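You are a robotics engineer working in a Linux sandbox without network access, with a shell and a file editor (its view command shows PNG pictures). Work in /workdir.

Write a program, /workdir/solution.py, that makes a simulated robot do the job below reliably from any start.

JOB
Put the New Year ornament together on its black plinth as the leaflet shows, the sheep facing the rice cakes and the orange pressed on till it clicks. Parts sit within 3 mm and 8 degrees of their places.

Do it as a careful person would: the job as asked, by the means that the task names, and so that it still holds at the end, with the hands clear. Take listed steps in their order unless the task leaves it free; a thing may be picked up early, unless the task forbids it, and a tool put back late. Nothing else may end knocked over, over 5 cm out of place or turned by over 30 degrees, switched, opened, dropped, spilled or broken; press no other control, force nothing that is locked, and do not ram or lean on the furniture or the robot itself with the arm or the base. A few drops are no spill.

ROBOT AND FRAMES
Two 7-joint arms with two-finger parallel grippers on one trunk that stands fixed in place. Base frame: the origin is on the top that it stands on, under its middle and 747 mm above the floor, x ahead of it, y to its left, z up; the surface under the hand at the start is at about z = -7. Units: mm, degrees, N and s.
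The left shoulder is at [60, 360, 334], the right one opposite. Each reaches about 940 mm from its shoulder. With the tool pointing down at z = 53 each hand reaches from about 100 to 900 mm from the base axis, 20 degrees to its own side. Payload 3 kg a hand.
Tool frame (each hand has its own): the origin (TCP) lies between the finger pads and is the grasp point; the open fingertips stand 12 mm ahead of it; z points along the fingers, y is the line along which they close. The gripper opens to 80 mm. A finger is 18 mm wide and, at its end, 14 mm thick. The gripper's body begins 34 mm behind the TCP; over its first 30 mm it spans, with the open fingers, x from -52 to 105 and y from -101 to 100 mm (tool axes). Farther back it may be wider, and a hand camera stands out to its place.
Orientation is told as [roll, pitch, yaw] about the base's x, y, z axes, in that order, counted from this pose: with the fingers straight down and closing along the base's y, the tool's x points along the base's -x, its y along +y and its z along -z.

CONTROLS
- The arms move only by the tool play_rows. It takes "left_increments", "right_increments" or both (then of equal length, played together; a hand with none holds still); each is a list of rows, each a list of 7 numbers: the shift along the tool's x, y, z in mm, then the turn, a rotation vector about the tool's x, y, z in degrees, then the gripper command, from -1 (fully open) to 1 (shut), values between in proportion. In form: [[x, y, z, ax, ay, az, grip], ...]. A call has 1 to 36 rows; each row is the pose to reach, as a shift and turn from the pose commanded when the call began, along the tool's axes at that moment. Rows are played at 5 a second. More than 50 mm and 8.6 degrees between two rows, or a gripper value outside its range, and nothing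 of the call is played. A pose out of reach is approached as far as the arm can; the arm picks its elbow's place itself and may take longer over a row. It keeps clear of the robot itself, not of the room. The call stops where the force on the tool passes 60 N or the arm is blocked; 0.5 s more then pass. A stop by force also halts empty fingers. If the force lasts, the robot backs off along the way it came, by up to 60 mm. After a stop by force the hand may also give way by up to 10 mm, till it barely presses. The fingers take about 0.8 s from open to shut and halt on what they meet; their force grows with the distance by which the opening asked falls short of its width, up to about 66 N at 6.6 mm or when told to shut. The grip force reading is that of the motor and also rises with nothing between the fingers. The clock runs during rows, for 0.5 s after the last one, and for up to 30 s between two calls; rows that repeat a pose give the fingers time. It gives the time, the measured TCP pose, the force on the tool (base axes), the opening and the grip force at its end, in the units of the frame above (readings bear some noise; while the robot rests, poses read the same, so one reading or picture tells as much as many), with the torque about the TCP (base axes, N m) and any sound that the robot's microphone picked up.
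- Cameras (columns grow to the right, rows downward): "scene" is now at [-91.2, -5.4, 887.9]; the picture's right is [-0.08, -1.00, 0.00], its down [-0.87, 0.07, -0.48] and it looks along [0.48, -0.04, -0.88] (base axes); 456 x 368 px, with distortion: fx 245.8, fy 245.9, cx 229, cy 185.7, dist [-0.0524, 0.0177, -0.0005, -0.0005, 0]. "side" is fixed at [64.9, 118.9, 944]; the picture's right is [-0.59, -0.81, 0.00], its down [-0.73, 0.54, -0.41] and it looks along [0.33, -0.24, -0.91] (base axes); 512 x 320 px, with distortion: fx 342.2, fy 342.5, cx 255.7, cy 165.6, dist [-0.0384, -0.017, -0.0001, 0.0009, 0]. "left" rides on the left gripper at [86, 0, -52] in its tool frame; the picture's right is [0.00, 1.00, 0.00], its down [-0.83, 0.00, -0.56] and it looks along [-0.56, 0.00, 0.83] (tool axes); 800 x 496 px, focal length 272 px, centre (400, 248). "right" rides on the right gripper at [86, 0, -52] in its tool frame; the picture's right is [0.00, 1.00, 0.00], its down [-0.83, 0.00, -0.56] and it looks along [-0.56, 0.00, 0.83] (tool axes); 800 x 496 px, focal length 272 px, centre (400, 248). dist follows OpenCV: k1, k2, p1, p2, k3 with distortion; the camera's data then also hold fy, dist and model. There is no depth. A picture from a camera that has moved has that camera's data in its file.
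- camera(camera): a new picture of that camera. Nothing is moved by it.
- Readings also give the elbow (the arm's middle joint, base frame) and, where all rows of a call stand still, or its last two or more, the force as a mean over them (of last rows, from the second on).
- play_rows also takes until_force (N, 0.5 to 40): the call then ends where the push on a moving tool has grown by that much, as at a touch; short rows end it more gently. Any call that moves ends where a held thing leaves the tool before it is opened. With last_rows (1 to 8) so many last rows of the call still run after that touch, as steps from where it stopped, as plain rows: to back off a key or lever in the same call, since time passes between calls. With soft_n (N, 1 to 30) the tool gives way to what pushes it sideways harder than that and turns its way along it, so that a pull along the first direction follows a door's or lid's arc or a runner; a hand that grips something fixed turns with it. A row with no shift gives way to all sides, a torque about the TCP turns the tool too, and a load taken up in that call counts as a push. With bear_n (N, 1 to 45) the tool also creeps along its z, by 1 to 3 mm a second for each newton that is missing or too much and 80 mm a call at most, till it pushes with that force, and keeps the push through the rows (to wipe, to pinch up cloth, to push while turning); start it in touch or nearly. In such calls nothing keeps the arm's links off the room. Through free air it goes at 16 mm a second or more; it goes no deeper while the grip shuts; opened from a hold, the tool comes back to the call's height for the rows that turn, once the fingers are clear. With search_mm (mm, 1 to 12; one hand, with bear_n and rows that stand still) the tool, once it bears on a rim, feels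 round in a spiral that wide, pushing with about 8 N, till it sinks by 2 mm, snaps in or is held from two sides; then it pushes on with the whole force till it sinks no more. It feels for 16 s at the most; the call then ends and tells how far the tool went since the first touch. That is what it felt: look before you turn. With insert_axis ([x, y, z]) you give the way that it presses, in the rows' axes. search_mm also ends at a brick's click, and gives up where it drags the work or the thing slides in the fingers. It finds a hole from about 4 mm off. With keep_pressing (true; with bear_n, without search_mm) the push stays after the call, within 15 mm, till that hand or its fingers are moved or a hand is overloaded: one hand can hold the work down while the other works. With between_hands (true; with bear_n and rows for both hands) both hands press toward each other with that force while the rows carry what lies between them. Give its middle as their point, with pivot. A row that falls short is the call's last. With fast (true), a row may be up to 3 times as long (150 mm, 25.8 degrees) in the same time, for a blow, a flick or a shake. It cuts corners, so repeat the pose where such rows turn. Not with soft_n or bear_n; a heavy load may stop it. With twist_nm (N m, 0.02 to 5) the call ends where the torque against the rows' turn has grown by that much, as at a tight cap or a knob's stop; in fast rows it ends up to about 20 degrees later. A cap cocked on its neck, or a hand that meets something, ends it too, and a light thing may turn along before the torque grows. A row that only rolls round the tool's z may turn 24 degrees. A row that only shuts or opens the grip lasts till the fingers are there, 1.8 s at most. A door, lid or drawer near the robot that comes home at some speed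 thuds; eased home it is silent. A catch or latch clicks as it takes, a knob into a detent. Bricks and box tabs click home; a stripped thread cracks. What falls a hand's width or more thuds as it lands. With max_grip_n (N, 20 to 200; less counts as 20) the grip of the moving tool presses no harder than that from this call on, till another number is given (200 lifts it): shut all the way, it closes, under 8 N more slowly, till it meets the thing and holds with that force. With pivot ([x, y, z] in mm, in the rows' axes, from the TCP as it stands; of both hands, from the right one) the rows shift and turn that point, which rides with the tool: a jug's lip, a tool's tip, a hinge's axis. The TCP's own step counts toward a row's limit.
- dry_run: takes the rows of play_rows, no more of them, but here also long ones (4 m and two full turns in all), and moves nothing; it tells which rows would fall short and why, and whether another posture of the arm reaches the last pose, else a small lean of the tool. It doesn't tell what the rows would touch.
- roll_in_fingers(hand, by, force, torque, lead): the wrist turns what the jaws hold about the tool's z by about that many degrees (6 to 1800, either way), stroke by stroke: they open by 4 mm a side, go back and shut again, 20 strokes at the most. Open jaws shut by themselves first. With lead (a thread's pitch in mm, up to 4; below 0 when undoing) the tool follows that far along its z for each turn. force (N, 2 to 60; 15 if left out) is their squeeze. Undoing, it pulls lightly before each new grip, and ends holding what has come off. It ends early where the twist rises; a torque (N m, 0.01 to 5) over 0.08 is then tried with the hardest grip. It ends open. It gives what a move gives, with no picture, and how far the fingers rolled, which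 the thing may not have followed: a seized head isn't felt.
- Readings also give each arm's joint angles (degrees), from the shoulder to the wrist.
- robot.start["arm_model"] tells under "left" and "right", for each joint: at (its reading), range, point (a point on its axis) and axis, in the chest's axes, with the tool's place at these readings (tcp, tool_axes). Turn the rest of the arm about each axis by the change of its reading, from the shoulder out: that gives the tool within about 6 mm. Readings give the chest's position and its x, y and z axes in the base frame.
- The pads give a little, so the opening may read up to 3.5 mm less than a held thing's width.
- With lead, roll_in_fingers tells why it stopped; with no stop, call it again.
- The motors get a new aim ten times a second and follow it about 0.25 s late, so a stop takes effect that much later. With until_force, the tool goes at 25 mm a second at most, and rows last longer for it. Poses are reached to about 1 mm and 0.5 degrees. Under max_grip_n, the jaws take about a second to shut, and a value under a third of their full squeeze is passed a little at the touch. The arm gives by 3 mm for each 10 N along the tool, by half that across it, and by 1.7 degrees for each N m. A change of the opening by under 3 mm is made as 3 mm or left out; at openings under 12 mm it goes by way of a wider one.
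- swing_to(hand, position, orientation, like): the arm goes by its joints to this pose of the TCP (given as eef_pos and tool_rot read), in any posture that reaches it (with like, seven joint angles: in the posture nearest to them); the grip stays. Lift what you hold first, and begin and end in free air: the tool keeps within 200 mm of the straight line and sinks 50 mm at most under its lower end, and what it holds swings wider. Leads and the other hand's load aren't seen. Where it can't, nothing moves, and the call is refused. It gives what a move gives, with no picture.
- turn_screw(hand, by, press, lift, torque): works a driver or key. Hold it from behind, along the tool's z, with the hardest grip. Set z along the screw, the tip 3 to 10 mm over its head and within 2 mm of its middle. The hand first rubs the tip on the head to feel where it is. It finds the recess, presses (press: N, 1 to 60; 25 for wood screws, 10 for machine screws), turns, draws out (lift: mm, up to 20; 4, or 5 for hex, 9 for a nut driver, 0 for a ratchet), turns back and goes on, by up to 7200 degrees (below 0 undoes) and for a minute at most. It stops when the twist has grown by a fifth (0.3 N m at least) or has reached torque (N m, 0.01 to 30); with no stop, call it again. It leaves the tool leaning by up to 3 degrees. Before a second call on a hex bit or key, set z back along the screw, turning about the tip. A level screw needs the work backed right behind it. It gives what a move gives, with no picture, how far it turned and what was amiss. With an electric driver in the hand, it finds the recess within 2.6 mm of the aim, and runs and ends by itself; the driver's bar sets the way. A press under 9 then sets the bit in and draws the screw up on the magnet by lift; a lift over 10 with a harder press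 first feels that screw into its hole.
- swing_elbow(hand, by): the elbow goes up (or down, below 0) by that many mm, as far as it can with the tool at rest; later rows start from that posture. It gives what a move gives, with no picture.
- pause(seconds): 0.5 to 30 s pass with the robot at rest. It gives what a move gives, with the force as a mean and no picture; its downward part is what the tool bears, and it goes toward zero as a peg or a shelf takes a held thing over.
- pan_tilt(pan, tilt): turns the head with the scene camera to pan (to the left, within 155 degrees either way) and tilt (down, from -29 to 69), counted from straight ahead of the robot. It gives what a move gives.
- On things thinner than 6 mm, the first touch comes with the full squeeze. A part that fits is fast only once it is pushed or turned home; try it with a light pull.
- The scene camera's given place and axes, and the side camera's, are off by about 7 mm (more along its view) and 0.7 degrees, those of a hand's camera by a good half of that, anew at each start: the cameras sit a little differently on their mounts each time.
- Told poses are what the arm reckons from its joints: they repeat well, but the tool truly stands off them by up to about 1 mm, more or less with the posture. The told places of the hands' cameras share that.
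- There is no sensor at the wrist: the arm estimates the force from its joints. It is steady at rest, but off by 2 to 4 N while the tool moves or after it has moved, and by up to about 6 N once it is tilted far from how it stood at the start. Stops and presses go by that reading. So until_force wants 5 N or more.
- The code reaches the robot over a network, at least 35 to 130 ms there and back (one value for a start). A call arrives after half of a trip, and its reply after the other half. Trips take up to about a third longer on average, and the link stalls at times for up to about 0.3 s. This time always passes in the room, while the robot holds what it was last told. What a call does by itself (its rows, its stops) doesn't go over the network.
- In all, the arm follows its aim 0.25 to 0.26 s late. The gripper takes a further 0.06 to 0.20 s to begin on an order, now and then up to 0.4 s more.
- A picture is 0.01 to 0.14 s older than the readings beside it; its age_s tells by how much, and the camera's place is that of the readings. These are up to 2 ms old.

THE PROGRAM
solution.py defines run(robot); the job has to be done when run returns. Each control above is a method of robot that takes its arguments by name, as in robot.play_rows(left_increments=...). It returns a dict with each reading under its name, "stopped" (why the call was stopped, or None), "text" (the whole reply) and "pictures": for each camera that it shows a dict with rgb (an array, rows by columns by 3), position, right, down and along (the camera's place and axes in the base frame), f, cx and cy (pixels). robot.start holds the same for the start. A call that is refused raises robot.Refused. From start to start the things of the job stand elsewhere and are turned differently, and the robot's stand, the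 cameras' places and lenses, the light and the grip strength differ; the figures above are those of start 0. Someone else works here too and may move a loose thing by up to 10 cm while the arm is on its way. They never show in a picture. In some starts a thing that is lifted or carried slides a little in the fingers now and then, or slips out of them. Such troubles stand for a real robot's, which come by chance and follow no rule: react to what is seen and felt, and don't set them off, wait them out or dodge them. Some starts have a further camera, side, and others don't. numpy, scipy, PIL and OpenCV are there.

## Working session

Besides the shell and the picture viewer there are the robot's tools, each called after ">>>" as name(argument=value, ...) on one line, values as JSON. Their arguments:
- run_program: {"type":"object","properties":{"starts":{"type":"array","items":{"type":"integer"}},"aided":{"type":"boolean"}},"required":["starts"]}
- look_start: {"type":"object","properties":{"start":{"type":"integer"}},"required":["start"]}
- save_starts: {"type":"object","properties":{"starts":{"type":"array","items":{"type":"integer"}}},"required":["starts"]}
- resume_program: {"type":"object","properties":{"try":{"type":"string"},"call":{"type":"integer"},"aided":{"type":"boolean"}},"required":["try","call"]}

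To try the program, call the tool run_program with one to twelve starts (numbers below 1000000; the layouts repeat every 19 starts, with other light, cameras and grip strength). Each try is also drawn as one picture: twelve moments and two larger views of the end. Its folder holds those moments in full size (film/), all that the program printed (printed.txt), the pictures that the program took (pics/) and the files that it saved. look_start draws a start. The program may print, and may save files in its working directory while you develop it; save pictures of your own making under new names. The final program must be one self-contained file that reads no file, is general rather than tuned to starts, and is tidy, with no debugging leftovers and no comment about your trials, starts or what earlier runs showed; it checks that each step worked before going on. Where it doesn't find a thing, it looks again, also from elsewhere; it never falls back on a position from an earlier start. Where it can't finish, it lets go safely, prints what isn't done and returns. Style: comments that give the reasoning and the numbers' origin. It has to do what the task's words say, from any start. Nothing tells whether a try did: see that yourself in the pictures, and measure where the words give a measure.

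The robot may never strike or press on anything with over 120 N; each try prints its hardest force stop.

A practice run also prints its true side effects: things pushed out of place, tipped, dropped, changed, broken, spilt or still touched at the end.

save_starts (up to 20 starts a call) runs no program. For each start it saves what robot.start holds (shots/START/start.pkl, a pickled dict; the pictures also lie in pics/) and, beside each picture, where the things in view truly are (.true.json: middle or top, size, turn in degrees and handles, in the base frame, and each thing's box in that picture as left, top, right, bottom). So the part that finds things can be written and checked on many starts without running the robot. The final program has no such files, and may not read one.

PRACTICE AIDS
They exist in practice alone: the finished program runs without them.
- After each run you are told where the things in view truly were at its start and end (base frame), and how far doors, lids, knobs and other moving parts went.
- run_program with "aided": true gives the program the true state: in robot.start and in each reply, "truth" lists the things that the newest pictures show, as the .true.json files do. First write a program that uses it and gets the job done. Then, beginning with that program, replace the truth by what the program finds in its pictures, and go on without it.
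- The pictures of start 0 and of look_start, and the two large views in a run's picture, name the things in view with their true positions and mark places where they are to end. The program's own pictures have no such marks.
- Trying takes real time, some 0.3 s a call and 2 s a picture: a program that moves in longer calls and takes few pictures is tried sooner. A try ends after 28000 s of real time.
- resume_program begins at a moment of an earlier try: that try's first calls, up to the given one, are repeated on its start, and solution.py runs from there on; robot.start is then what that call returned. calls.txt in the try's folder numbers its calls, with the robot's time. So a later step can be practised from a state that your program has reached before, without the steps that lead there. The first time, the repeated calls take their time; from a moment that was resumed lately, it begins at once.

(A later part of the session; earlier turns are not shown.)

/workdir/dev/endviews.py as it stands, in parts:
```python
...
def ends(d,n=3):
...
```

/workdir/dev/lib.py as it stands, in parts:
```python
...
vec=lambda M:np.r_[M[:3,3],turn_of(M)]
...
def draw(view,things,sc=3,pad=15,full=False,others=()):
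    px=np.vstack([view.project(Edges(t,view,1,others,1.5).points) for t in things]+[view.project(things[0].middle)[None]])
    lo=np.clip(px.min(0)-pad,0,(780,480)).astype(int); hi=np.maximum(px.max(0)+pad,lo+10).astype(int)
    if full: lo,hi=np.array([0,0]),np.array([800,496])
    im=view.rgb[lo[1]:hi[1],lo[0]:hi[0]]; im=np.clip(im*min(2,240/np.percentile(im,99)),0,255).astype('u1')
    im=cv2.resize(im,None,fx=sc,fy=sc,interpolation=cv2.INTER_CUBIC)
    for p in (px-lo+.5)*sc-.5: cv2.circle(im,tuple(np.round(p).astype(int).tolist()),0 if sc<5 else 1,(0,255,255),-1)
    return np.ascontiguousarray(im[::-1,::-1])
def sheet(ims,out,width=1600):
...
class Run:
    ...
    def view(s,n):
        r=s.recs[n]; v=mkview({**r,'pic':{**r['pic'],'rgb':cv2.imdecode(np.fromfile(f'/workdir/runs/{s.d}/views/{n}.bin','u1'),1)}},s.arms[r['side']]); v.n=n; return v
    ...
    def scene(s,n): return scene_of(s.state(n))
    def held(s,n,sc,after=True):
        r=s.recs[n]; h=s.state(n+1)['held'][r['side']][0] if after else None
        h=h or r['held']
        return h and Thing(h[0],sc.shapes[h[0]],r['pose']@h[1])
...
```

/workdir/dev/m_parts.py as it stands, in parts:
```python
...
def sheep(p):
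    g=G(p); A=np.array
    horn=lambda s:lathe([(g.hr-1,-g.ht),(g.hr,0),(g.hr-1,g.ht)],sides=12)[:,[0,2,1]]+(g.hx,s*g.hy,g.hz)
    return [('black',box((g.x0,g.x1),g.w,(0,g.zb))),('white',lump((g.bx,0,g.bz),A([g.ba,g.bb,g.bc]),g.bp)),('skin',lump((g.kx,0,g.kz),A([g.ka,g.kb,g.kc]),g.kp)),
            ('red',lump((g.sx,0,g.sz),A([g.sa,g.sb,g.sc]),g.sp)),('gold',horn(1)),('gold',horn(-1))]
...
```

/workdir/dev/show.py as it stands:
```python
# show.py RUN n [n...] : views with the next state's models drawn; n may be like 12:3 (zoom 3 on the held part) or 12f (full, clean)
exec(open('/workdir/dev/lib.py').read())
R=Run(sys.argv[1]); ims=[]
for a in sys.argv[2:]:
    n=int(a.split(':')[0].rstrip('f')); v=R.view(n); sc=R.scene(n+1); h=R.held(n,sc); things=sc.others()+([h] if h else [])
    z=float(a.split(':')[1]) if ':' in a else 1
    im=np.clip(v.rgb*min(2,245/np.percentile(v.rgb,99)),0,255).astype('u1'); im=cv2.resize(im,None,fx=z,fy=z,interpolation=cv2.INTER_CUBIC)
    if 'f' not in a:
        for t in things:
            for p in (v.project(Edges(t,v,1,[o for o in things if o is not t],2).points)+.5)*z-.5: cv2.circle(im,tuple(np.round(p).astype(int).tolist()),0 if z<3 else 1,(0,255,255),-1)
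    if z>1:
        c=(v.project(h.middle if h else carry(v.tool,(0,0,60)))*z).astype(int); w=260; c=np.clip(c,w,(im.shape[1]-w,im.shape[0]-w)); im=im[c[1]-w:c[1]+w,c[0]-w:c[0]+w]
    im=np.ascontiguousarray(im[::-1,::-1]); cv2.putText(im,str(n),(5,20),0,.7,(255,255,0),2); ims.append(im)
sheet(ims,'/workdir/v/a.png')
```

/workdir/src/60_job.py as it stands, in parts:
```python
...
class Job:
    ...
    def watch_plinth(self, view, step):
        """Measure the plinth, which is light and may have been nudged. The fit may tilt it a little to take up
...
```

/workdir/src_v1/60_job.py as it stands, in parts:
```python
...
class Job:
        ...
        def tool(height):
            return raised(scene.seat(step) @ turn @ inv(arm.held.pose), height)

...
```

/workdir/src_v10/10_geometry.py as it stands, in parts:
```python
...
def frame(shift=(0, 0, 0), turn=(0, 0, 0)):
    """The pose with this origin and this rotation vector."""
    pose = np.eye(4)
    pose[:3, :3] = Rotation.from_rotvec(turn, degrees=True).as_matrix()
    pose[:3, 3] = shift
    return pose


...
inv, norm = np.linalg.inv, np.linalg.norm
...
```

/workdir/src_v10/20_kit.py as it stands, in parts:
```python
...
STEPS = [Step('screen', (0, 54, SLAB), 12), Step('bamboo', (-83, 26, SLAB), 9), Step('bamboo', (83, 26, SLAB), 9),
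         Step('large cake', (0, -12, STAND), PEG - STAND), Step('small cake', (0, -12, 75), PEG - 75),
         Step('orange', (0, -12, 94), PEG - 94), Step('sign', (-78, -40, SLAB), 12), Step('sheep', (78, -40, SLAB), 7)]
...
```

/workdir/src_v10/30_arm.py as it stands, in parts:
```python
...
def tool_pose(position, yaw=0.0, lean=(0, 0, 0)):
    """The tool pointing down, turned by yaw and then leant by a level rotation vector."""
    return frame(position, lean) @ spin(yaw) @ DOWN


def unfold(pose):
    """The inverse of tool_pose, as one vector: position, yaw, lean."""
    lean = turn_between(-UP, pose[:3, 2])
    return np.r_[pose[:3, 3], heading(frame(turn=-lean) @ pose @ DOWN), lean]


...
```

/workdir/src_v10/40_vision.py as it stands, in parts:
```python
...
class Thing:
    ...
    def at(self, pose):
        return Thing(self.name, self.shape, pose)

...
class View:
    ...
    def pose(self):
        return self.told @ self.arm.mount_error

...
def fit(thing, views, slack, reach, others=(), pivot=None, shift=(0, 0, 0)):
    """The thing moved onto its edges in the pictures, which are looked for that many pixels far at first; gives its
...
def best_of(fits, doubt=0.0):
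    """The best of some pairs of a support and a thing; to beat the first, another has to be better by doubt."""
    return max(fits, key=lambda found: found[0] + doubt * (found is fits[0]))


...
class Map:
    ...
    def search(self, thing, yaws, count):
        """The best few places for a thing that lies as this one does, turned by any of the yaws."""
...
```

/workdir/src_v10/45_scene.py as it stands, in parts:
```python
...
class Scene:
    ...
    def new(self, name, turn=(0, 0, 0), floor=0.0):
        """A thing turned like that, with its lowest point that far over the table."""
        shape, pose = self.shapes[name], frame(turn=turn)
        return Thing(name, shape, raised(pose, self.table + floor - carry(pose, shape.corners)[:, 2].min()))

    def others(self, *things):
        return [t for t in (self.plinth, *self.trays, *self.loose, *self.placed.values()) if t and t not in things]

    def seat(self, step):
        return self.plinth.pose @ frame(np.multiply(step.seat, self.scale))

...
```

```bash
cd /workdir; sed -n 60,232p src/50_plan.py
```

```text
    def __init__(self, scene, part=None, leeway=0.0):
        self.scene, self.things = scene, scene.others(part)
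        self.leeway = leeway  # a plan that is under way may cut its margins by this much
        self.rated = {}  # how well the grips suit a list of goals, which doesn't depend on where the part comes from
        easel = [Thing('easel', scene.shapes['easel'], scene.leaflet.pose)] if scene.leaflet else []
        # The screen has play in its slot, and may lean either way.
        leaning = [t.at(t.pose @ frame(turn=(lean, 0, 0))) for t in self.things if t.name == 'screen' for lean in (-3, 3)]
        self.room = Room(scene.table, [carry(t.pose, t.shape.cloud) for t in self.things + easel + leaning])
        self.top = max((carry(t.pose, t.shape.corners)[:, 2].max() - scene.table for t in self.things), default=0)

    def stance_cost(self, tool, gap, part, depth=0.0):
        """How bad it is to stand there round a part, to get away along the fingers or straight up out of a
        socket that deep, and to see the part or the socket's rim from there."""
        floor, body, fingers = part.bottom, np.inf, np.inf
        if fingertips(tool, gap) < floor + 1 - self.leeway:
            return np.inf
        for pose in [backed(tool, way) for way in (0, 12, 35, HOVER)] + [raised(tool, (depth + 30) * k) for k in (0.3, 0.6, 1)]:
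            body, fingers = np.minimum((body, fingers), self.room.hand_clearance(pose, gap, floor))
            if body < 2 - self.leeway or fingers < 1.2 - self.leeway:
                return np.inf
        eye, target = carry(raised(tool, 15), CAMERA), part.pose[:3, 3] + depth * UP if depth else part.middle
        hidden = any(thing.cast(eye, (target - eye)[None])[0][0] < 0.8 for thing in self.things)
        return (max(0, 15 - body) / 9) ** 2 + (max(0, 7 - fingers) / 4) ** 2 + hidden

    def clear(self, poses, gap, held, margin):
        for pose in poses:
            if min(self.room.hand_clearance(pose, gap)) < margin - self.leeway:
                return False
            if held and self.room.part_clearance(pose @ held.pose, held.shape) < min(margin, 15) - self.leeway:
                return False
        return True

    def reach(self, arm, joints, poses):
        """The joints at the end of a path, if the arm can follow it with its links clear."""
        track = arm.model.follow(joints, poses, 4 - 2 * self.leeway)
        if track is not None and all(self.room.arm_clearance(arm, q, pose) > 5 - 3 * self.leeway
                                     for q, pose in zip(track[::-2], poses[::-2])):
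            return track[-1] if track else joints

    def route(self, arm, joints, start, goal, gap, held=None, lowest=0):
        """Up, across and down again: the three legs and the joints at their end, or None. Things may have been
        moved, so it crosses over the tallest of them. It may bow forward, as the arm can't fold tightly
        enough to pass close by its shoulder."""
        hang = max(12, goal[2, 3] - carry(goal @ held.pose, held.shape.corners)[:, 2].min()) if held else 12
        level = max(min(start[2, 3], goal[2, 3]), self.scene.table + max(lowest, self.top + hang + 12))
        for extra, bow in itertools.product((0, 360, -360), (0, 70, 140)):
            if abs(wrap(unfold(goal)[3] - unfold(start)[3]) + extra) > 320 or bow > norm(goal[:2, 3] - start[:2, 3]) / 2:
                continue
            for height in np.arange(level, max(level, 400) + 1, 35):
                a, b = (raised(pose, max(0, height - pose[2, 3])) for pose in (start, goal))
                across = line(a, b, extra, 20, bow)
                ends = across[:2] + across[-2:] + line(b, goal, step=20)
                if self.clear(across[2:-2], gap, held, 22 - 4 * self.leeway) and self.clear(ends, gap, held, 2):
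                    legs = [line(start, a), line(a, b, extra, bow=bow), line(b, goal)]
                    legs = [[] if np.allclose(leg[-1], begin) else leg for leg, begin in zip(legs, (start, a, b))]
                    end = self.reach(arm, joints, sum(legs, []))
                    if end is not None:
                        return legs, end
                    break

    def postures(self, arm, tool):
        """Postures high over the table from which the arm may come down to that pose."""
        x, y, _ = backed(tool, 150)[:3, 3] - arm.shoulder
        bearing = np.clip(np.degrees(np.arctan2(y, x)), -75, 75)
        for elbow, turns in itertools.product((0, 30, -30), (0, 360, -360)):
            joints = arm.posture(bearing, unfold(tool)[3] + turns, elbow)
            roll = np.clip(joints[6], *arm.model.limits[:, 6] + (10, -10))
            if abs(roll - joints[6]) < 40:  # the other joints can make up for that much
                yield np.r_[joints[:6], roll]

    def placings(self, arm, part, grip, goals, depth):
        """The best few goals to which that arm can take a part in that grip, with their costs, best first."""
        def rated():
            rough = [(cost + lean_cost(goal @ grip.pose) + stretch_cost(arm, goal @ grip.pose), goal) for cost, goal in goals]
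            for cost, goal in sorted((option for option in rough if option[0] < np.inf), key=lambda option: option[0]):
                cost += self.stance_cost(goal @ grip.pose, grip.width + RELEASE, part.at(goal), depth)
                if cost < np.inf:
                    yield cost, goal

        return sorted(itertools.islice(rated(), 16), key=lambda option: option[0])

    def carries(self, arm, joints, start, part, grip, options, depth):
        """Ways to get the part from start to those goals, best first: each goal, the legs to over it, and the
        legs down to it and away."""
        def effort(option):
            return option[0] + abs(wrap(unfold(option[1] @ grip.pose)[3] - unfold(start)[3])) / 400

        for _, goal in sorted(options, key=effort)[:8]:
            tool = goal @ grip.pose
            over = raised(tool, depth + 25)
            way = self.route(arm, joints, start, over, grip.width, part.at(inv(grip.pose)))
            rest = [line(over, tool), line(tool, backed(tool, HOVER))]
            if way and self.reach(arm, way[1], sum(rest, [])) is not None:
                yield goal, way[0], rest

    def dips(self, arm, goal, depth):
        """Ways to get the held screen into its slot corner first, as poses of the tool. Tipped by 8 degrees, it dips
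        one corner in 7 mm short of the slot's end, slides on to 3 mm past that, and is levelled about the corner."""
        for end in 1, -1:
            corner = frame((end * arm.held.shape.corners[:, 0].max(), 0, 0))
            poses = [goal @ corner @ frame((end * x, 0, depth + z), (0, end * tilt, 0)) @ inv(arm.held.pose @ corner)
                     for x, z, tilt in ((-7, 5, 8), (-7, -7, 8), (2, -7, 8), (3, -7, 0))]
            if self.clear(poses, arm.gap, None, 3) and self.reach(arm, arm.joints, poses) is not None:
                yield poses

    def picks(self, arms, part, goals, depth, shunned=(), patience=200, askew=False):
        """Arms, postures and grips that take the part to one of the goals, best first. Candidates are rated by their
        leans at first, and fully only when they come to the top. With askew, the jaws may also come at the sheep
        off its square and turn it as they shut; that hold is good enough for moving it aside."""
        if not goals:
            return
        flat = part.name == 'sign' and part.pose[2, 1] < -0.7
        ways = edge_grips(self.scene.scale) if flat else grips(part.name, part.shape, self.scene.scale)
        placings = self.rated.setdefault((part.name, flat, depth, np.array([goal for _, goal in goals]).tobytes()),
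                                         functools.lru_cache(None)(lambda arm, k: self.placings(arm, part, ways[k], goals, depth)))
        queue, count, poses = [], itertools.count(), [(0, pose) for pose in turned(part.name, part.pose, 6)]
        if askew and part.name == 'sheep':
            poses += [(abs(a), frame(part.middle) @ spin(a) @ frame(-part.middle) @ part.pose) for a in (-30, -15, 15, 30)]
        for (k, grip), arm in itertools.product(enumerate(ways), arms):
            tools = [(twist, pose @ grip.pose) for twist, pose in poses if not twist or grip.width < 30]
            tools = [(twist, tool) for twist, tool in tools if lean_cost(tool) < np.inf]
            least = tools and min(cost + lean_cost(goal @ grip.pose) + stretch_cost(arm, goal @ grip.pose) for cost, goal in goals)
            queue += [(grip.cost + twist / 6 + least + lean_cost(tool) + stretch_cost(arm, tool), next(count), least, 0,
                       (arm, k, tool, min(grip.width + twist / 3 + SPARE, OPEN))) for twist, tool in tools if least < np.inf]
        heapq.heapify(queue)
        failed = list(shunned) * 2
        while queue and len(failed) < 2 * len(shunned) + patience:
            cost, _, assumed, counted, candidate = heapq.heappop(queue)
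            arm, k, tool, opening = candidate
            # What is like a failed try comes later.
            cost += sum(other is arm and np.trace(pose[:3, :3].T @ tool[:3, :3]) > 2.5 for other, pose in failed[counted:])
            if assumed is not None:
                cost += self.stance_cost(tool, opening, part)
                cost += placings(arm, k)[0][0] - assumed if cost < np.inf and placings(arm, k) else np.inf
            if cost == np.inf:
                continue
            if queue and cost > queue[0][0]:
                heapq.heappush(queue, (cost, next(count), None, len(failed), candidate))
                continue
            failed.append((arm, tool))
            hover, lifted = backed(tool, HOVER), self.scene.lifted(tool, part)
            down_and_up = [line(hover, tool), line(tool, lifted)]
            for joints in self.postures(arm, tool):
                way = self.route(arm, joints, arm.model.forward(joints)[0], hover, opening)
                end = self.reach(arm, way[1], sum(down_and_up, [])) if way else None
                onward = end is not None and next(self.carries(arm, end, lifted, part, ways[k], placings(arm, k), depth), None)
                if onward:
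                    yield Pick(arm, joints, ways[k], tool, opening, way[0], down_and_up + onward[1] + onward[2])
                    break

    def spots(self, part):
        """The most open places to set a part down, with their costs: flat ones on the trays, and on the table
        between the job's own things, where nothing foreign lies."""
        scene, reach = self.scene, 0.8 * part.shape.radius + 8
        known = [carry(t.pose, t.shape.corners)[:, :2] for t in self.things]
        hull = ConvexHull(np.vstack(known + [carry(scene.leaflet.pose, [(-150, -98, 0), (150, -98, 0)])[:, :2]])).equations
        spots = np.mgrid[200:620:12, -500:500:12].reshape(2, -1).T
        heights = self.room.points[:, 2] - scene.table
        rims, standing = (cKDTree(self.room.points[heights > least, :2]).query(spots)[0] for least in (FLOOR + 2, 26))
        costs = (np.maximum(130 - standing, 0) / 80) ** 2 + (norm(spots - (420, 0), axis=1) / 450) ** 2
        costs[(rims < reach) | ((spots @ hull[:, :2].T + hull[:, 2]).max(1) > -reach)] = np.inf
        for _ in range(6):
            if costs.min() < np.inf:
                yield costs.min(), spots[costs.argmin()]
                costs[norm(spots - spots[costs.argmin()], axis=1) < 70] = np.inf

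    def stations(self, part, turns):
        """Goals for setting a part down for a while, in any of these attitudes."""
        return [(cost, self.scene.grounded(part.at(frame((*(spot - part.at(turn).middle[:2]), 0)) @ turn)).pose)
                for cost, spot in self.spots(part) for turn in turns]

    def waypoints(self, part, seat):
        """Lists of goals that bring a part nearer to how it is to stand at its seat, the most helpful first."""
```

```bash
cd /workdir; grep -A140 "INJECT (3" runs/052_start139/trace.txt | grep -v "= feel\|way_to\|= recheck\|= look_at" | awk '$1>=418 && $1<=450' | cut -c1-205 | head -42; for r in 135 140 133 136; do echo == $r; grep -A3000 "INJECT (3" runs/052_start$r/trace.txt | grep "> take\|! \|INJECT\|> put_down\|> draw" | sed 's/Pick(\([a-z]*\) \[[^]]*\]/\1/' | cut -c1-150 | head -12; done; python3 dev/show.py 052_start139 91 92 93 94
```

```text
 418  218        fit fitted sheep 1 0.20 [ 0.2  0.   0.1  0.   0.  -0. ]
 418  218        fit fitted sheep 8 0.25 [-3.4  0.1  5.1  0.  -0.5  0.4]
 418  218        fit fitted sheep 2 0.27 [-0.7  0.1  2.9 -0.1  6.  -0. ]
 418  219        fit fitted sheep 12 0.40 [ 1.5 -0.1  2.4 -0.1 -0.2  0.3]
 418  219      = watch_held left view93 -> 0.20 [ 5.51 -0.03 25.6  -0.06  0.03 45.26 -0.  ]
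 418  219    = fetch sheep[ 218.  -127.8   18.9  -13.2   -9.5 -104.8] [28] -> True 
 418  219    > put_down left [ 218.7 -123.9   15.2   74.7    0.     0.     0. ] [28]
 422  219        fit fitted sheep 1 0.19 [ 0.3 -0.1  0.2  0.  -0.  -0.2]
 422  219        fit fitted sheep 9 0.25 [-4.8  0.1  5.9  0.   0.4  0.4]
 422  219        fit fitted sheep 2 0.17 [-1.5 -0.1  2.   0.  -2.6 -0.1]
 422  219        fit fitted sheep 12 0.23 [-7.1 -0.2  7.7 -0.  -7.1  0.5]
 422  219      = watch_held left view94 -> 0.19 [ 5.66  0.12 25.59 -0.24  0.03 45.32 -0.  ]
 423  219      = bring left [28] -> [343.1 228.8   2.7  74.7   0.    0.    0. ] 
 424  219        fit fitted sheep 1 0.21 [ 0.2 -0.2  0.2 -0.  -0.1 -0.3]
 424  220        fit fitted sheep 9 0.28 [-4.7  0.1  5.6 -0.   0.2  0.3]
 424  220        fit fitted sheep 2 0.21 [-1.7 -0.1  2.   0.1 -3.  -0.2]
 424  220        fit fitted sheep 12 0.27 [-6.6 -0.2  7.1  0.  -6.1  0.7]
 424  220      = watch_held left view95 -> 0.21 [ 5.59  0.15 25.67 -0.29 -0.01 45.35  0.  ]
 425  220      play l 5 [-12.7   0.4  13.5   0.    0.1   0.4   1. ] {'until_force': 8.0} | pos [342.3, 223.2, 51.4] F [1.7, 1.4, 0.0] gap 20.8 45.2 |  
 425  220      > lower left [343.1 228.8   2.7  74.7   0.    0.    0. ] 17.02
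 426  220        play l 1 [-2.8 -0.5  2.9 -0.1  0.1 -0.2  1. ] {'until_force': 10} | pos [341.3, 223.7, 47.6] F [1.8, 2.3, -0.7] gap 20.8 45.2 |  
 427  220        play l 1 [-0.2  0.6  0.  -0.1  0.1 -0.2  1. ] {'until_force': 10} | pos [342.6, 223.9, 47.7] F [1.6, 0.8, -0.6] gap 20.8 45.0 |  
 428  220        play l 1 [-0.7 -0.6 -0.3  0.2  0.   0.2  1. ] {'until_force': 10} | pos [341.5, 222.9, 47.2] F [2.0, 1.0, -1.5] gap 20.8 45.2 |  
 429  220        play l 11 [-14.1   0.4  14.6  -0.2  -0.3  -0.3   1. ] {'until_force': 8.0} | pos [342.0, 222.7, 27.2] F [1.7, 0.0, 2.2] gap 20.8 45.4 |  
 429  220      < lower -> True 
 430  220      play l 2 [ 0.   0.   0.   0.   0.  -0.   0.2] {} | pos [342.0, 223.9, 27.2] F [1.8, 1.2, -0.4] gap 31.7 0.0 |  
 437  223    > take sheep[ 344.4  232.4    2.7    0.     0.  -105. ] Pick(left [ 32. -30.   0. 137.   0.  73. -73.] grip[ 3.7  0.  28.5  0.   0.  15.  -0. ] w20.7)
 441  223      settle sheep (view98) 0.62 [ 0.35  0.07  0.03  0.    0.   -0.33]
 443  223      settle sheep (view98, view99) 0.59 [ 0.3   0.06  0.06  0.01  0.   -0.46]
 445  223      play l 9 [-0.5 -0.6 25.3 -0.2  0.1  0.2  0.2] {'until_force': 8.0} | pos [343.4, 228.5, 30.9] F [0.7, 1.6, -0.1] gap 31.7 0.1 |  
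 446  223      play l 2 [ 0.  0. -0.  0.  0. -0.  1.] {'max_grip_n': 20} | pos [343.4, 228.5, 30.9] F [0.6, 1.5, 0.2] gap 20.3 17.2 |  
 447  223      play l 2 [ 0.  0. -0.  0.  0. -0.  1.] {'max_grip_n': 200} | pos [343.4, 228.5, 30.9] F [0.9, 1.3, 0.1] gap 20.0 42.9 |  
 449  223        fit fitted sheep 1 0.50 [ 0.4 -0.4 -0.1 -0.2  0.1 -0.8]
 449  223        fit fitted sheep 8 0.37 [-1.2 -0.2  2.  -0.5 -0.8 -0.9]
 449  223        fit fitted sheep 2 0.39 [-0.8 -0.3  1.4 -0.4 -0.4 -0.9]
 449  223      = watch_held left view100 -> 0.50 [ 4.    0.39 27.91 -0.76 -0.17 14.88  0.  ]
 449  223    = fetch sheep[ 344.4  232.4    2.7    0.     0.  -105. ] ((0, [ 218.7 -123.9   15.2   74.7    0.     0.     0. ]), (1.80, [ 219.1 -124.    16.6   74.7   45.5  165.9   -0. ]), (2.10, [ 219.  -1
 449  223    > insert left sheep
== 135
 424  172      INJECT (3, 0, 0)
 449  175        ! verify the sheep does not sit in its place
 449  175      ! insert the sheep does not sit in its place
 471  216    > take sheep[217.6 -29.3  18.   21.4  -3.3 162.1] right grip[ 5.5  0.  26.1  0.   0.  45.  -0. ] w21.4)
 483  217    > put_down right [222.  -30.6  13.9 -14.9   0.    0.    0. ] [28]
 487  221      ! bring the plinth has been moved
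 487  221      ! put_down the plinth has been moved
 497  222      > put_down right [ 224.9  -33.2   13.4  147.1  -99.9 -149.5    0. ]
 510  223      ! insert the sheep would not go in from this grip
 525  227    > take sheep[ 357.1   19.7   -6.7    0.4   -0.  -152.8] right grip[ 4.3  0.  31.3  0.   0.  15.  -0. ] w21.4)
 545  230      INJECT (-3, 0, 0)
 572  233        ! verify the sheep does not sit in its place
== 140
 370  105      INJECT (3, 0, 0)
 397  108        ! verify the sheep does not sit in its place
 397  108      ! insert the sheep does not sit in its place
 412  154    > take sheep[202.3  33.5  17.1  19.9  -1.4 170.4] right grip[ 5.4  0.  28.4  0.   0.  30.  -0. ] w21.2)
 424  155    > put_down right [204.8  33.5  13.7  -7.6   0.    0.    0. ] [24]
 428  160      ! bring the plinth has been moved
 428  160      ! put_down the plinth has been moved
 445  163      INJECT (-3, 0, 0)
 472  167        ! verify the sheep does not sit in its place
 472  167      ! insert the sheep does not sit in its place
 487  203    > take sheep[213.1  30.7  17.6 -20.1   5.1 152.4] right grip[-3.4 -1.8 33.  90.  15.  -0.   0. ] w40.5)
 499  205    > put_down right [208.4  33.2  13.7 -26.1   0.    0.    0. ] [32]
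== 133
 396  150      INJECT (3, 0, 0)
 416  153        ! verify the sheep does not sit in its place
 416  153      ! insert the sheep does not sit in its place
 434  192    > take sheep[ 378.8 -119.5   14.6   -0.1  -14.2    6.6] left grip[ 6.8  0.  26.6  0.   0.  45.  -0. ] w20.6)
 447  194      INJECT (-3, 0, 0)
 457  195      ! take the sheep slid in the fingers as it was lifted
 457  195    ! fetch the sheep slid in the fingers as it was lifted
 475  256    > take sheep[ 378.5 -121.2   11.4   -0.     0.1   -3.7] right grip[  5.4  -0.   27.7 180.    0.   30.   -0. ] w20.6)
 495  260      ! take the sheep slid in the fingers as it was lifted
 495  260    ! fetch the sheep slid in the fingers as it was lifted
 513  281    > take sheep[ 375.5 -121.5   13.6   -0.2   -0.   -17.1] left grip[  7.4  -0.   31.2 180.    0.   30.   -0. ] w20.6)
 517  282      ! take the sheep is not where it was
== 136
 398  114      INJECT (3, 0, 0)
 422  117        ! verify the sheep does not sit in its place
 422  117      ! insert the sheep does not sit in its place
 444  151    > take sheep[ 178.4  -65.1   16.7  -18.9   -5.2 -149.8] left grip[ 4.4  0.  26.5  0.   0.  30.  -0. ] w21.0)
 457  153      INJECT (-3, 0, 0)
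 466  154      ! take the sheep slid in the fingers as it was lifted
 466  154    ! fetch the sheep slid in the fingers as it was lifted
 483  201    > take sheep[ 181.5  -60.3   17.1  -20.6   -2.7 -160. ] left grip[ 4.4  0.  26.5  0.   0.  30.  -0. ] w21.0)
 505  204      ! take the sheep slid in the fingers as it was lifted
 505  204    ! fetch the sheep slid in the fingers as it was lifted
 527  242    > take sheep[ 183.   -61.8   17.2  -19.9   -5.1 -167.8] right grip[ 4.4  0.  26.5  0.   0.  30.  -0. ] w21.0)
 549  245      ! take the sheep slid in the fingers as it was lifted
```

View /workdir/v/a.png

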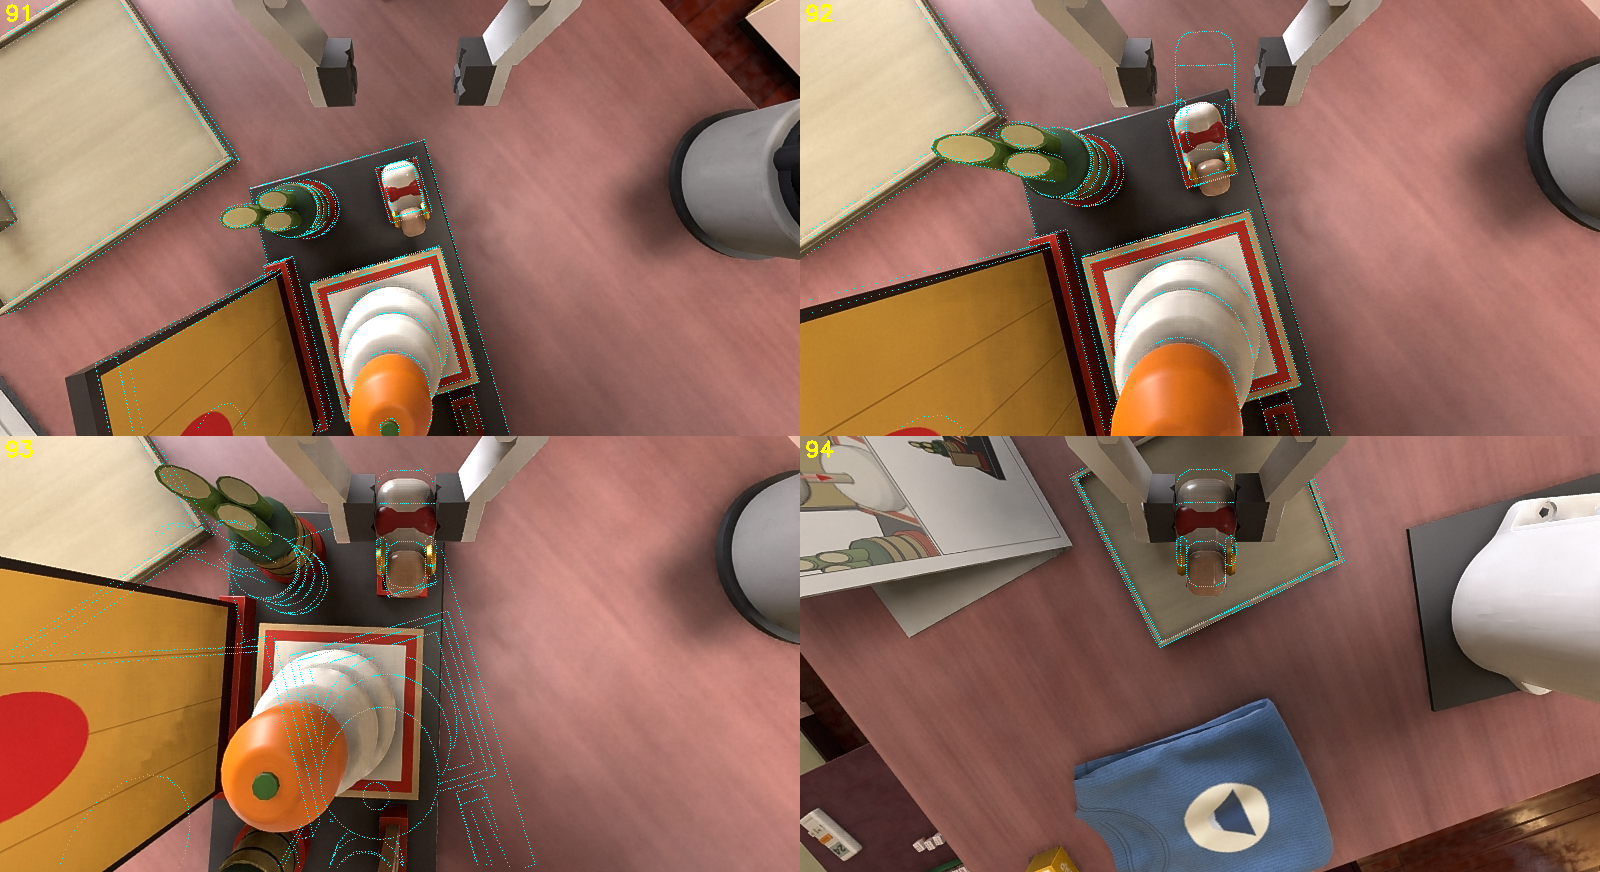

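```bash
cd /workdir
cat > /tmp/s5.py <<'E'
import re,glob,numpy as np
first=[];odd=[]
for f in sorted(glob.glob('/workdir/runs/0[2-5]*/trace.txt')):
    t=open(f).read()
    for m in re.finditer(r'> insert \w+ sheep(.*?)(> verify sheep|! insert)',t,re.S):
        b=m.group(1); inj=re.search(r'INJECT (\(.*?\))',b)
        if '> lower' not in b: continue
        b=b[b.index('> lower'):].split('> put_down')[0]
        fe=[float(x)-1.5 for x in re.findall(r"'until_force': 8.0\}[^\n]*\n[^\n]*= feel \[[^\]]*\] -> ([\d.]+)",b)]
        res=re.findall(r'< lower -> (\w+)',b)
        if not fe: continue
        if inj or len(fe)>1 or fe[0]>1.6: odd.append((f.split('/')[3],inj and inj.group(1),np.round(fe,1).tolist(),res,re.findall(r'watch_held \w+ view(\d+) -> ([\d.]+)',b)[:3]))
        if not inj: first.append(fe[0])
print(len(first),np.percentile(first,(0,5,25,50,75,90,95)).round(1))
for o in odd: print(*o)
E
python3 /tmp/s5.py
```

```text
95 [-0.8 -0.4  0.2  0.5  0.8  1.7  5.9]
020_start31 None [6.8, 7.0, 2.2] ['True'] [('84', '0.27'), ('85', '0.25')]
020_start39 None [1.6] ['True'] []
021_start35 None [2.3] ['True'] []
022_start53 None [7.8, 8.1, 3.2] ['True'] [('85', '0.23'), ('86', '0.24'), ('87', '0.31')]
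024_start71 None [8.4, 8.7, 4.0, 8.5, 4.2, 8.6, 4.6, -0.8, 8.8, 8.8, 4.4, 9.2, 6.4, -0.6, 8.8, 8.8, 4.2, 8.8, 8.7] ['False', 'False', 'False'] [('121', '0.16'), ('122', '0.17'), ('123', '0.21')]
035_start5 None [6.5, 7.1, 1.0] ['True'] [('138', '0.36'), ('139', '0.37')]
037_start10 None [5.2, 1.3] ['True'] [('134', '0.44')]
037_start16 None [5.6, 0.6] ['True'] [('152', '0.34')]
050_start115 None [1.8] ['True'] []
052_start133 (3, 0, 0) [7.8, -0.6] ['False'] [('89', '0.41')]
052_start134 (3, 0, 0) [7.4, -1.3] ['False'] [('81', '0.32')]
052_start135 (3, 0, 0) [7.6, -0.6] ['False'] [('94', '0.37')]
052_start135 (-3, 0, 0) [6.4, -0.9] ['False'] [('123', '0.37')]
052_start135 None [3.5, 3.6, -0.7] ['True'] [('142', '0.23'), ('143', '0.26')]
052_start136 (3, 0, 0) [7.0, -1.2] ['False'] [('87', '0.28')]
052_start137 (3, 0, 0) [6.4, -0.4] ['False'] [('96', '0.43')]
052_start138 (3, 0, 0) [7.4, -1.0] ['False'] [('84', '0.47')]
052_start138 (0, 2.5, 0) [6.6, -0.9] ['False'] [('99', '0.43')]
052_start139 (3, 0, 0) [10.5, -0.7] ['False'] [('82', '0.08')]
052_start139 (0, 2.5, 0) [2.8] ['True'] [('108', '0.36')]
052_start140 (3, 0, 0) [7.0, -0.7] ['False'] [('81', '0.28')]
052_start140 (-3, 0, 0) [5.9, -1.0] ['False'] [('100', '0.14')]
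052_start140 None [7.1, 0.5] ['True'] [('136', '0.24')]
```

```bash
cd /workdir; export OMP_NUM_THREADS=1 OPENBLAS_NUM_THREADS=1
cat > /tmp/s6.py <<'E'
import re,glob,numpy as np
al=[]
for f in sorted(glob.glob('/workdir/runs/0[2-5]*/trace.txt')):
    t=open(f).read()
    for m in re.finditer(r'> aim \w+ sheep(.*?)(< aim|! aim|> lower|= bring)',t,re.S):
        w=re.findall(r'watch_held \w+ view(\d+) -> ([\d.]+) \[([^\]]*)\]',m.group(1))
        if w: al.append((float(w[-1][1]),f.split('/')[3],int(w[-1][0]),np.array(w[-1][2].split(),float).round().astype(int)[[0,2,3,4,5]]))
print(len(al),np.percentile([a[0] for a in al],(0,5,10,25,50,75,100)))
for a in sorted(al,key=lambda a:a[0])[:22]: print(*a)
from collections import Counter
print(Counter((round(a[3][1]/2)*2,abs(round(a[3][2]/90)*90),round(a[3][4]/15)*15) for a in al).most_common())
E
python3 /tmp/s6.py
cat > /tmp/s7.py <<'E'
exec(open('/workdir/dev/endviews.py').read())
job,V=ends('051_start132',7); sc=job.scene; sc.placed.pop(STEPS[-1]); ims=[]
for v in V[:4]:
    v.arm.gap=20; 
    res=[]
    for x,z,p in itertools.product((1,4,7),(25,28,31,34),(5,10,15,20,25)):
        g=sc.new('sheep').at(v.tool@inv(tool_pose((x,0,z),0,0,p))); s,seen=fit(g,[v],(1.2,.7,1.5,1,3,1.5),6,[],v.tool); res.append((s,seen))
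    res.sort(key=lambda r:-r[0]); print(v.n,*['%.2f %s'%(s,unfold(inv(t.pose)@v.tool).round(1)[:6]) for s,t in res[:3]]); ims.append(draw(v,[res[0][1]],3))
    job.watch_plinth(v,STEPS[-1]); print('   rel seat',vec(inv(sc.seat(STEPS[-1]))@res[0][1].pose))
sheet(ims,'/workdir/v/a.png')
E
grep -n "^def tool_pose" -A6 src/*.py; grep -n "^def unfold" -A8 src/*.py; grep -n "^class View" -A24 src/40_vision.py; grep -n "^def grips" -A28 src/50_plan.py
```

```text
109 [0.08  0.198 0.248 0.31  0.37  0.41  0.54 ]
0.08 052_start139 81 [ 3 28  0  0 15]
0.14 052_start140 99 [ 6 28  0  0 30]
0.16 024_start71 120 [ 5 30  0  0 15]
0.16 024_start71 138 [ 5 30  0  0 15]
0.17 024_start71 130 [ 5 30  0  0 15]
0.19 052_start135 141 [ 4 31  0  0 14]
0.21 022_start53 84 [ 5 34  0  0 15]
0.21 043_start93 104 [   4   31 -180    0   15]
0.23 021_start35 82 [ 4 28  0  0 15]
0.23 052_start140 135 [   4   33 -179    0   15]
0.24 021_start41 85 [ 5 33  0  0 15]
0.25 020_start36 94 [ 3 29  0  0 15]
0.25 020_start39 103 [ 4 32  0  0 15]
0.25 043_start90 97 [ 6 32  0  0 20]
0.27 024_start71 157 [ 4 30  0  0 15]
0.27 043_start91 115 [  5  33 180   0  15]
0.28 020_start31 83 [ 2 35  0  0  1]
0.28 020_start33 88 [ 4 28 -1  0 15]
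0.29 022_start52 88 [ 4 28  0  0 15]
0.29 041_start84 89 [ 4 28  1  0 15]
0.29 043_start96 123 [ 5 32  0  0 15]
0.29 046_start109 80 [ 5 30  0  0 15]
[((32, 0, 15), 36), ((28, 0, 15), 21), ((28, 0, 0), 10), ((30, 0, 15), 9), ((30, 0, 45), 4), ((28, 180, 0), 4), ((32, 0, 0), 4), ((32, 180, 15), 4), ((32, 180, 0), 3), ((30, 0, 0), 3), ((28, 0, 45), 2), ((36, 0, 0), 1), ((34, 0, 0), 1), ((34, 0, 15), 1), ((26, 180, 0), 1), ((34, 180, 0), 1), ((24, 0, 45), 1), ((28, 0, 60), 1), ((30, 180, 15), 1), ((28, 0, 30), 1)]
src/30_arm.py:43:def tool_pose(position, yaw=0.0, lean=(0, 0, 0)):
src/30_arm.py-44-    """The tool pointing down, turned by yaw and then leant by a level rotation vector."""
src/30_arm.py-45-    return frame(position, lean) @ spin(yaw) @ DOWN
src/30_arm.py-46-
src/30_arm.py-47-
src/30_arm.py-48-def unfold(pose):
src/30_arm.py-49-    """The inverse of tool_pose, as one vector: position, yaw, lean."""
src/30_arm.py:48:def unfold(pose):
src/30_arm.py-49-    """The inverse of tool_pose, as one vector: position, yaw, lean."""
src/30_arm.py-50-    lean = turn_between(-UP, pose[:3, 2])
src/30_arm.py-51-    return np.r_[pose[:3, 3], heading(frame(turn=-lean) @ pose @ DOWN), lean]
src/30_arm.py-52-
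src/30_arm.py-53-
src/30_arm.py-54-def line(start, goal, extra_turn=0, step=ROW_MM, bow=0.0):
src/30_arm.py-55-    """Poses from start to goal, a row apart. Lean and yaw change apart, so the hand never leans more
src/30_arm.py-56-    than at one of the ends; extra_turn (+-360) takes the yaw the long way round, and bow bends the
46:class View:
47-    """A picture from a hand's camera."""
48-
49-    def __init__(self, picture, arm):
50-        self.arm, self.tool, self.told = arm, arm.pose, frame(picture['position'])
51-        self.told[:3, :3] = Rotation.from_matrix(np.c_[picture['right'], picture['down'], picture['along']]).as_matrix()
52-        self.focal, self.centre = picture['f'], np.array([picture['cx'], picture['cy']]) - 0.5
53-        # Up to 55 rows at the bottom show the hand's white body, depending on the mount; only a held part needs them.
54-        self.rgb = picture['rgb'][:None if arm.held else -60].astype(np.float32)
55-        # Paper, fingers and cakes are white, so the palest tenth of the picture shows its colour cast.
56-        colours = self.rgb[::3, ::3].reshape(-1, 3)
57-        colours = colours[colours.max(1) <= max(249, np.median(colours.max(1)))]
58-        self.white = np.median(colours[colours.min(1) >= np.percentile(colours.min(1), 90)], 0) + 1
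59-        self.fingers = [Thing('finger', FINGER, self.tool @ finger) for finger in finger_frames(arm.gap)]
60-        self.held = [arm.held.at(self.tool @ arm.held.pose)] if arm.held else []
61-
62-    @property
63-    def pose(self):
64-        return self.told @ self.arm.mount_error
65-
66-    def project(self, points):
67-        local = carry(inv(self.pose), points)
68-        return self.centre + self.focal * local[..., :2] / np.maximum(local[..., 2:], 1)
69-
70-    def rays(self, pixels):
15:def grips(name, shape, scale):
16-    """The ways to hold a part: both pads meet it well, and the hand's body stays off it. The pads are soft,
17-    so a part that they meet far from their middles tips over between them, and a small slide loses it."""
18-    found = []
19-    for point, yaws, cost, *turn in PINCHES[name]:
20-        for yaw, lean, back in itertools.product(yaws, range(-135, 136, 15), (0, 3, 5, 7, 9, 11)):
21-            pose = backed(tool_pose(np.multiply(point, scale), yaw, *turn) @ frame(turn=(0, lean, 0)), back)
22-            points = carry(inv(pose), shape.cloud)
23-            x, y, z = points.T
24-            passed, padded = y[(np.abs(x) < 10) & (z < 13)], points[(np.abs(x) < 9) & (-7 < z) & (z < 12)]
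25-            if len(padded) and np.ptp(passed) - np.ptp(padded[:, 1]) < 0.8:
26-                ends = padded[:, 1].min(), padded[:, 1].max()
27-                off = max(norm(padded[np.abs(padded[:, 1] - end) < 0.6].mean(0)[::2] - (0, 2.5)) for end in ends)
28-                pose = pose @ frame((0, sum(ends) / 2, 0))
29-                if off < 7.5 and HAND.distance(carry(inv(pose), shape.cloud[z < -25])).min(initial=99) > 3:
30-                    found.append(Grip(pose, np.ptp(ends), cost + 0.025 * off ** 2 + 0.03 * back))
31-    return found
32-
33-
34-def edge_grips(scale):
35-    """The ways to hold a sign that lies on its back. Only the pads' corners get at its edges, 1.5 mm past their
36-    middles, but it is light enough for that."""
37-    found = []
38-    for height, yaws, width in (50, (90, 270), 28), (35, (90, 270), 28), (31.8, (0, 180), 63.6):
39-        for yaw, lean in itertools.product(yaws, range(-45, 46, 15)):
40-            pose = tool_pose((0, 0, height * scale), yaw, (90, 0, 0)) @ frame(turn=(0, lean, 0))
41-            found.append(Grip(frame((0, 1.5 - carry(pose, FINGER.corners)[:, 1].max(), 0)) @ pose, width * scale, 0))
42-    return found
43-
```

```bash
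cd /workdir; export OMP_NUM_THREADS=1 OPENBLAS_NUM_THREADS=1
cat > dev/sheephold.py <<'E'
# dense search of the held sheep's pose at the last aim view, against the program's estimate
exec(open('/workdir/dev/lib.py').read())
def cases(pat='0[2-5]*'):
    al=[]
    for f in sorted(glob.glob(f'/workdir/runs/{pat}/trace.txt')):
        for m in re.finditer(r'> aim \w+ sheep(.*?)(< aim|! aim|> lower|= bring)',open(f).read(),re.S):
            w=re.findall(r'watch_held \w+ view(\d+) -> ([\d.]+)',m.group(1))
            if w: al.append((float(w[-1][1]),f.split('/')[3],int(w[-1][0])))
    return sorted(al)
def dense(part,v,others):
    v.held=[]
    res=[fit(part.at(v.tool@frame((x,0,z),(0,p,0))@inv(v.tool)@part.pose),[v],(1.5,.7,2,1,3,1.5),6,others,v.tool) for x,z,p in itertools.product((-3,0,3),(-3,0,3,6),(-10,-5,0,5,10))]
    b=best_of(res)
    for _ in range(3): b=best_of([b,fit(b[1],[v],(1.5,.7,2,1,3,1.5),3,others,v.tool)])
    return b
if sys.argv[0].endswith('sheephold.py'):
    ims=[]; C=cases()
    for s,d,n in C[:20]+C[30::8]:
        R=Run(d); sc=R.scene(n); v=R.view(n); part=R.held(n,sc)
        part=part.at(v.tool@R.recs[n]['held'][1]); v.held=[]; part=fit(part,[v],(0.8,0.7,0.7,0.7,1,1.5),5,sc.others(),v.tool)[1]
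        b=dense(part,v,sc.others())
        print(d,n,'%.2f -> %.2f'%(s,b[0]),'in tool',vec(inv(v.tool)@b[1].pose@inv(part.pose)@v.tool).round(1)[[0,2,4]],'base',vec(inv(part.pose)@b[1].pose).round(1)[:3],flush=True)
        if len(ims)<12: ims+=[draw(v,[part],3,25),draw(v,[b[1]],3,25)]
    sheet(ims,'/workdir/v/a.png')
E
time python3 dev/sheephold.py
```

```text
052_start139 81 0.08 -> 0.36 in tool [ -0.7   5.4 -10.2] base [ 4.3 -0.2 -5.6]
052_start140 99 0.14 -> 0.38 in tool [ 3.  -0.4 -3.1] base [-0.9 -0.1  1.5]
024_start71 120 0.16 -> 0.29 in tool [  0.2   0.7 -10.5] base [ 5.2 -0.  -1. ]
024_start71 138 0.16 -> 0.28 in tool [  0.2   0.7 -10.5] base [ 5.2  0.1 -1. ]
024_start71 130 0.17 -> 0.30 in tool [-0.4  2.5 -4.7] base [ 2.3  0.4 -2.8]
052_start135 141 0.19 -> 0.37 in tool [ 3.  -3.6 -0.7] base [-1.7  0.5  4.2]
022_start53 84 0.21 -> 0.37 in tool [ 0.5  0.5 -4. ] base [ 1.7 -0.3 -0.6]
043_start93 104 0.21 -> 0.24 in tool [-0.2  0.6 -4.7] base [-2.9  0.  -0.1]
021_start35 82 0.23 -> 0.40 in tool [-0.2  0.6 -4. ] base [ 2.1  0.3 -0.9]
052_start140 135 0.23 -> 0.27 in tool [ 0.  -0.   3.3] base [ 1.9 -0.  -0.2]
021_start41 85 0.24 -> 0.32 in tool [ 1.  -0.6 -8.4] base [4.  0.6 0.5]
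020_start36 94 0.25 -> 0.32 in tool [ 0.2 -0.3 -3.3] base [ 1.5 -0.1  0.2]
020_start39 103 0.25 -> 0.36 in tool [ 0.6  0.1 -4.8] base [ 2.1  0.  -0.1]
043_start90 97 0.25 -> 0.31 in tool [ 0.7 -1.5 -4.9] base [2.5 0.2 1.3]
024_start71 157 0.27 -> 0.30 in tool [ 0.4 -0.3 -0.2] base [-0.2 -0.   0.3]
043_start91 115 0.27 -> 0.34 in tool [-0.6 -0.3  1.1] base [ 0.2 -0.1  0.3]
020_start31 83 0.28 -> 0.33 in tool [ 0.8  0.  -4.3] base [ 1.8  0.1 -0.1]
020_start33 88 0.28 -> 0.32 in tool [ 0.9 -0.4 -0.3] base [-0.6  0.   0.6]
022_start52 88 0.29 -> 0.31 in tool [ 0.3 -0.2 -0.3] base [-0.1 -0.1  0.3]
041_start84 89 0.29 -> 0.32 in tool [ 0.4 -0.2 -0.6] base [-0.  -0.   0.2]
050_start115 96 0.32 -> 0.42 in tool [ 0.3  0.5 -4.6] base [ 2.2 -0.1 -0.7]
039_start3 88 0.34 -> 0.36 in tool [ 0.1 -0.1 -0.1] base [-0.1  0.2  0.1]
052_start135 122 0.35 -> 0.35 in tool [ 0.4 -0.5 -0.6] base [ 0.1 -0.2  0.6]
022_start54 80 0.37 -> 0.49 in tool [ 0.4 -0.4 -0.3] base [-0.2  0.1  0.5]
022_start51 90 0.38 -> 0.41 in tool [-0.2  0.2 -0. ] base [ 0.2  0.3 -0.2]
037_start10 133 0.39 -> 0.44 in tool [-0.  -0.3  2.2] base [1.2 0.  0.3]
035_start13 104 0.40 -> 0.41 in tool [ 0.3 -0.3 -0.4] base [-0.2  0.1  0.3]
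052_start133 88 0.42 -> 0.41 in tool [ 0.2 -0.2 -0.1] base [-0.1 -0.   0.2]
043_start81 83 0.44 -> 0.45 in tool [ 0.3 -0.2 -0.1] base [-0.1 -0.   0.3]
021_start43 81 0.49 -> 0.50 in tool [ 0.3 -0.3 -0.2] base [-0.2 -0.   0.4]
real	1m0.989s
user	1m0.684s
sys	0m0.120s
```

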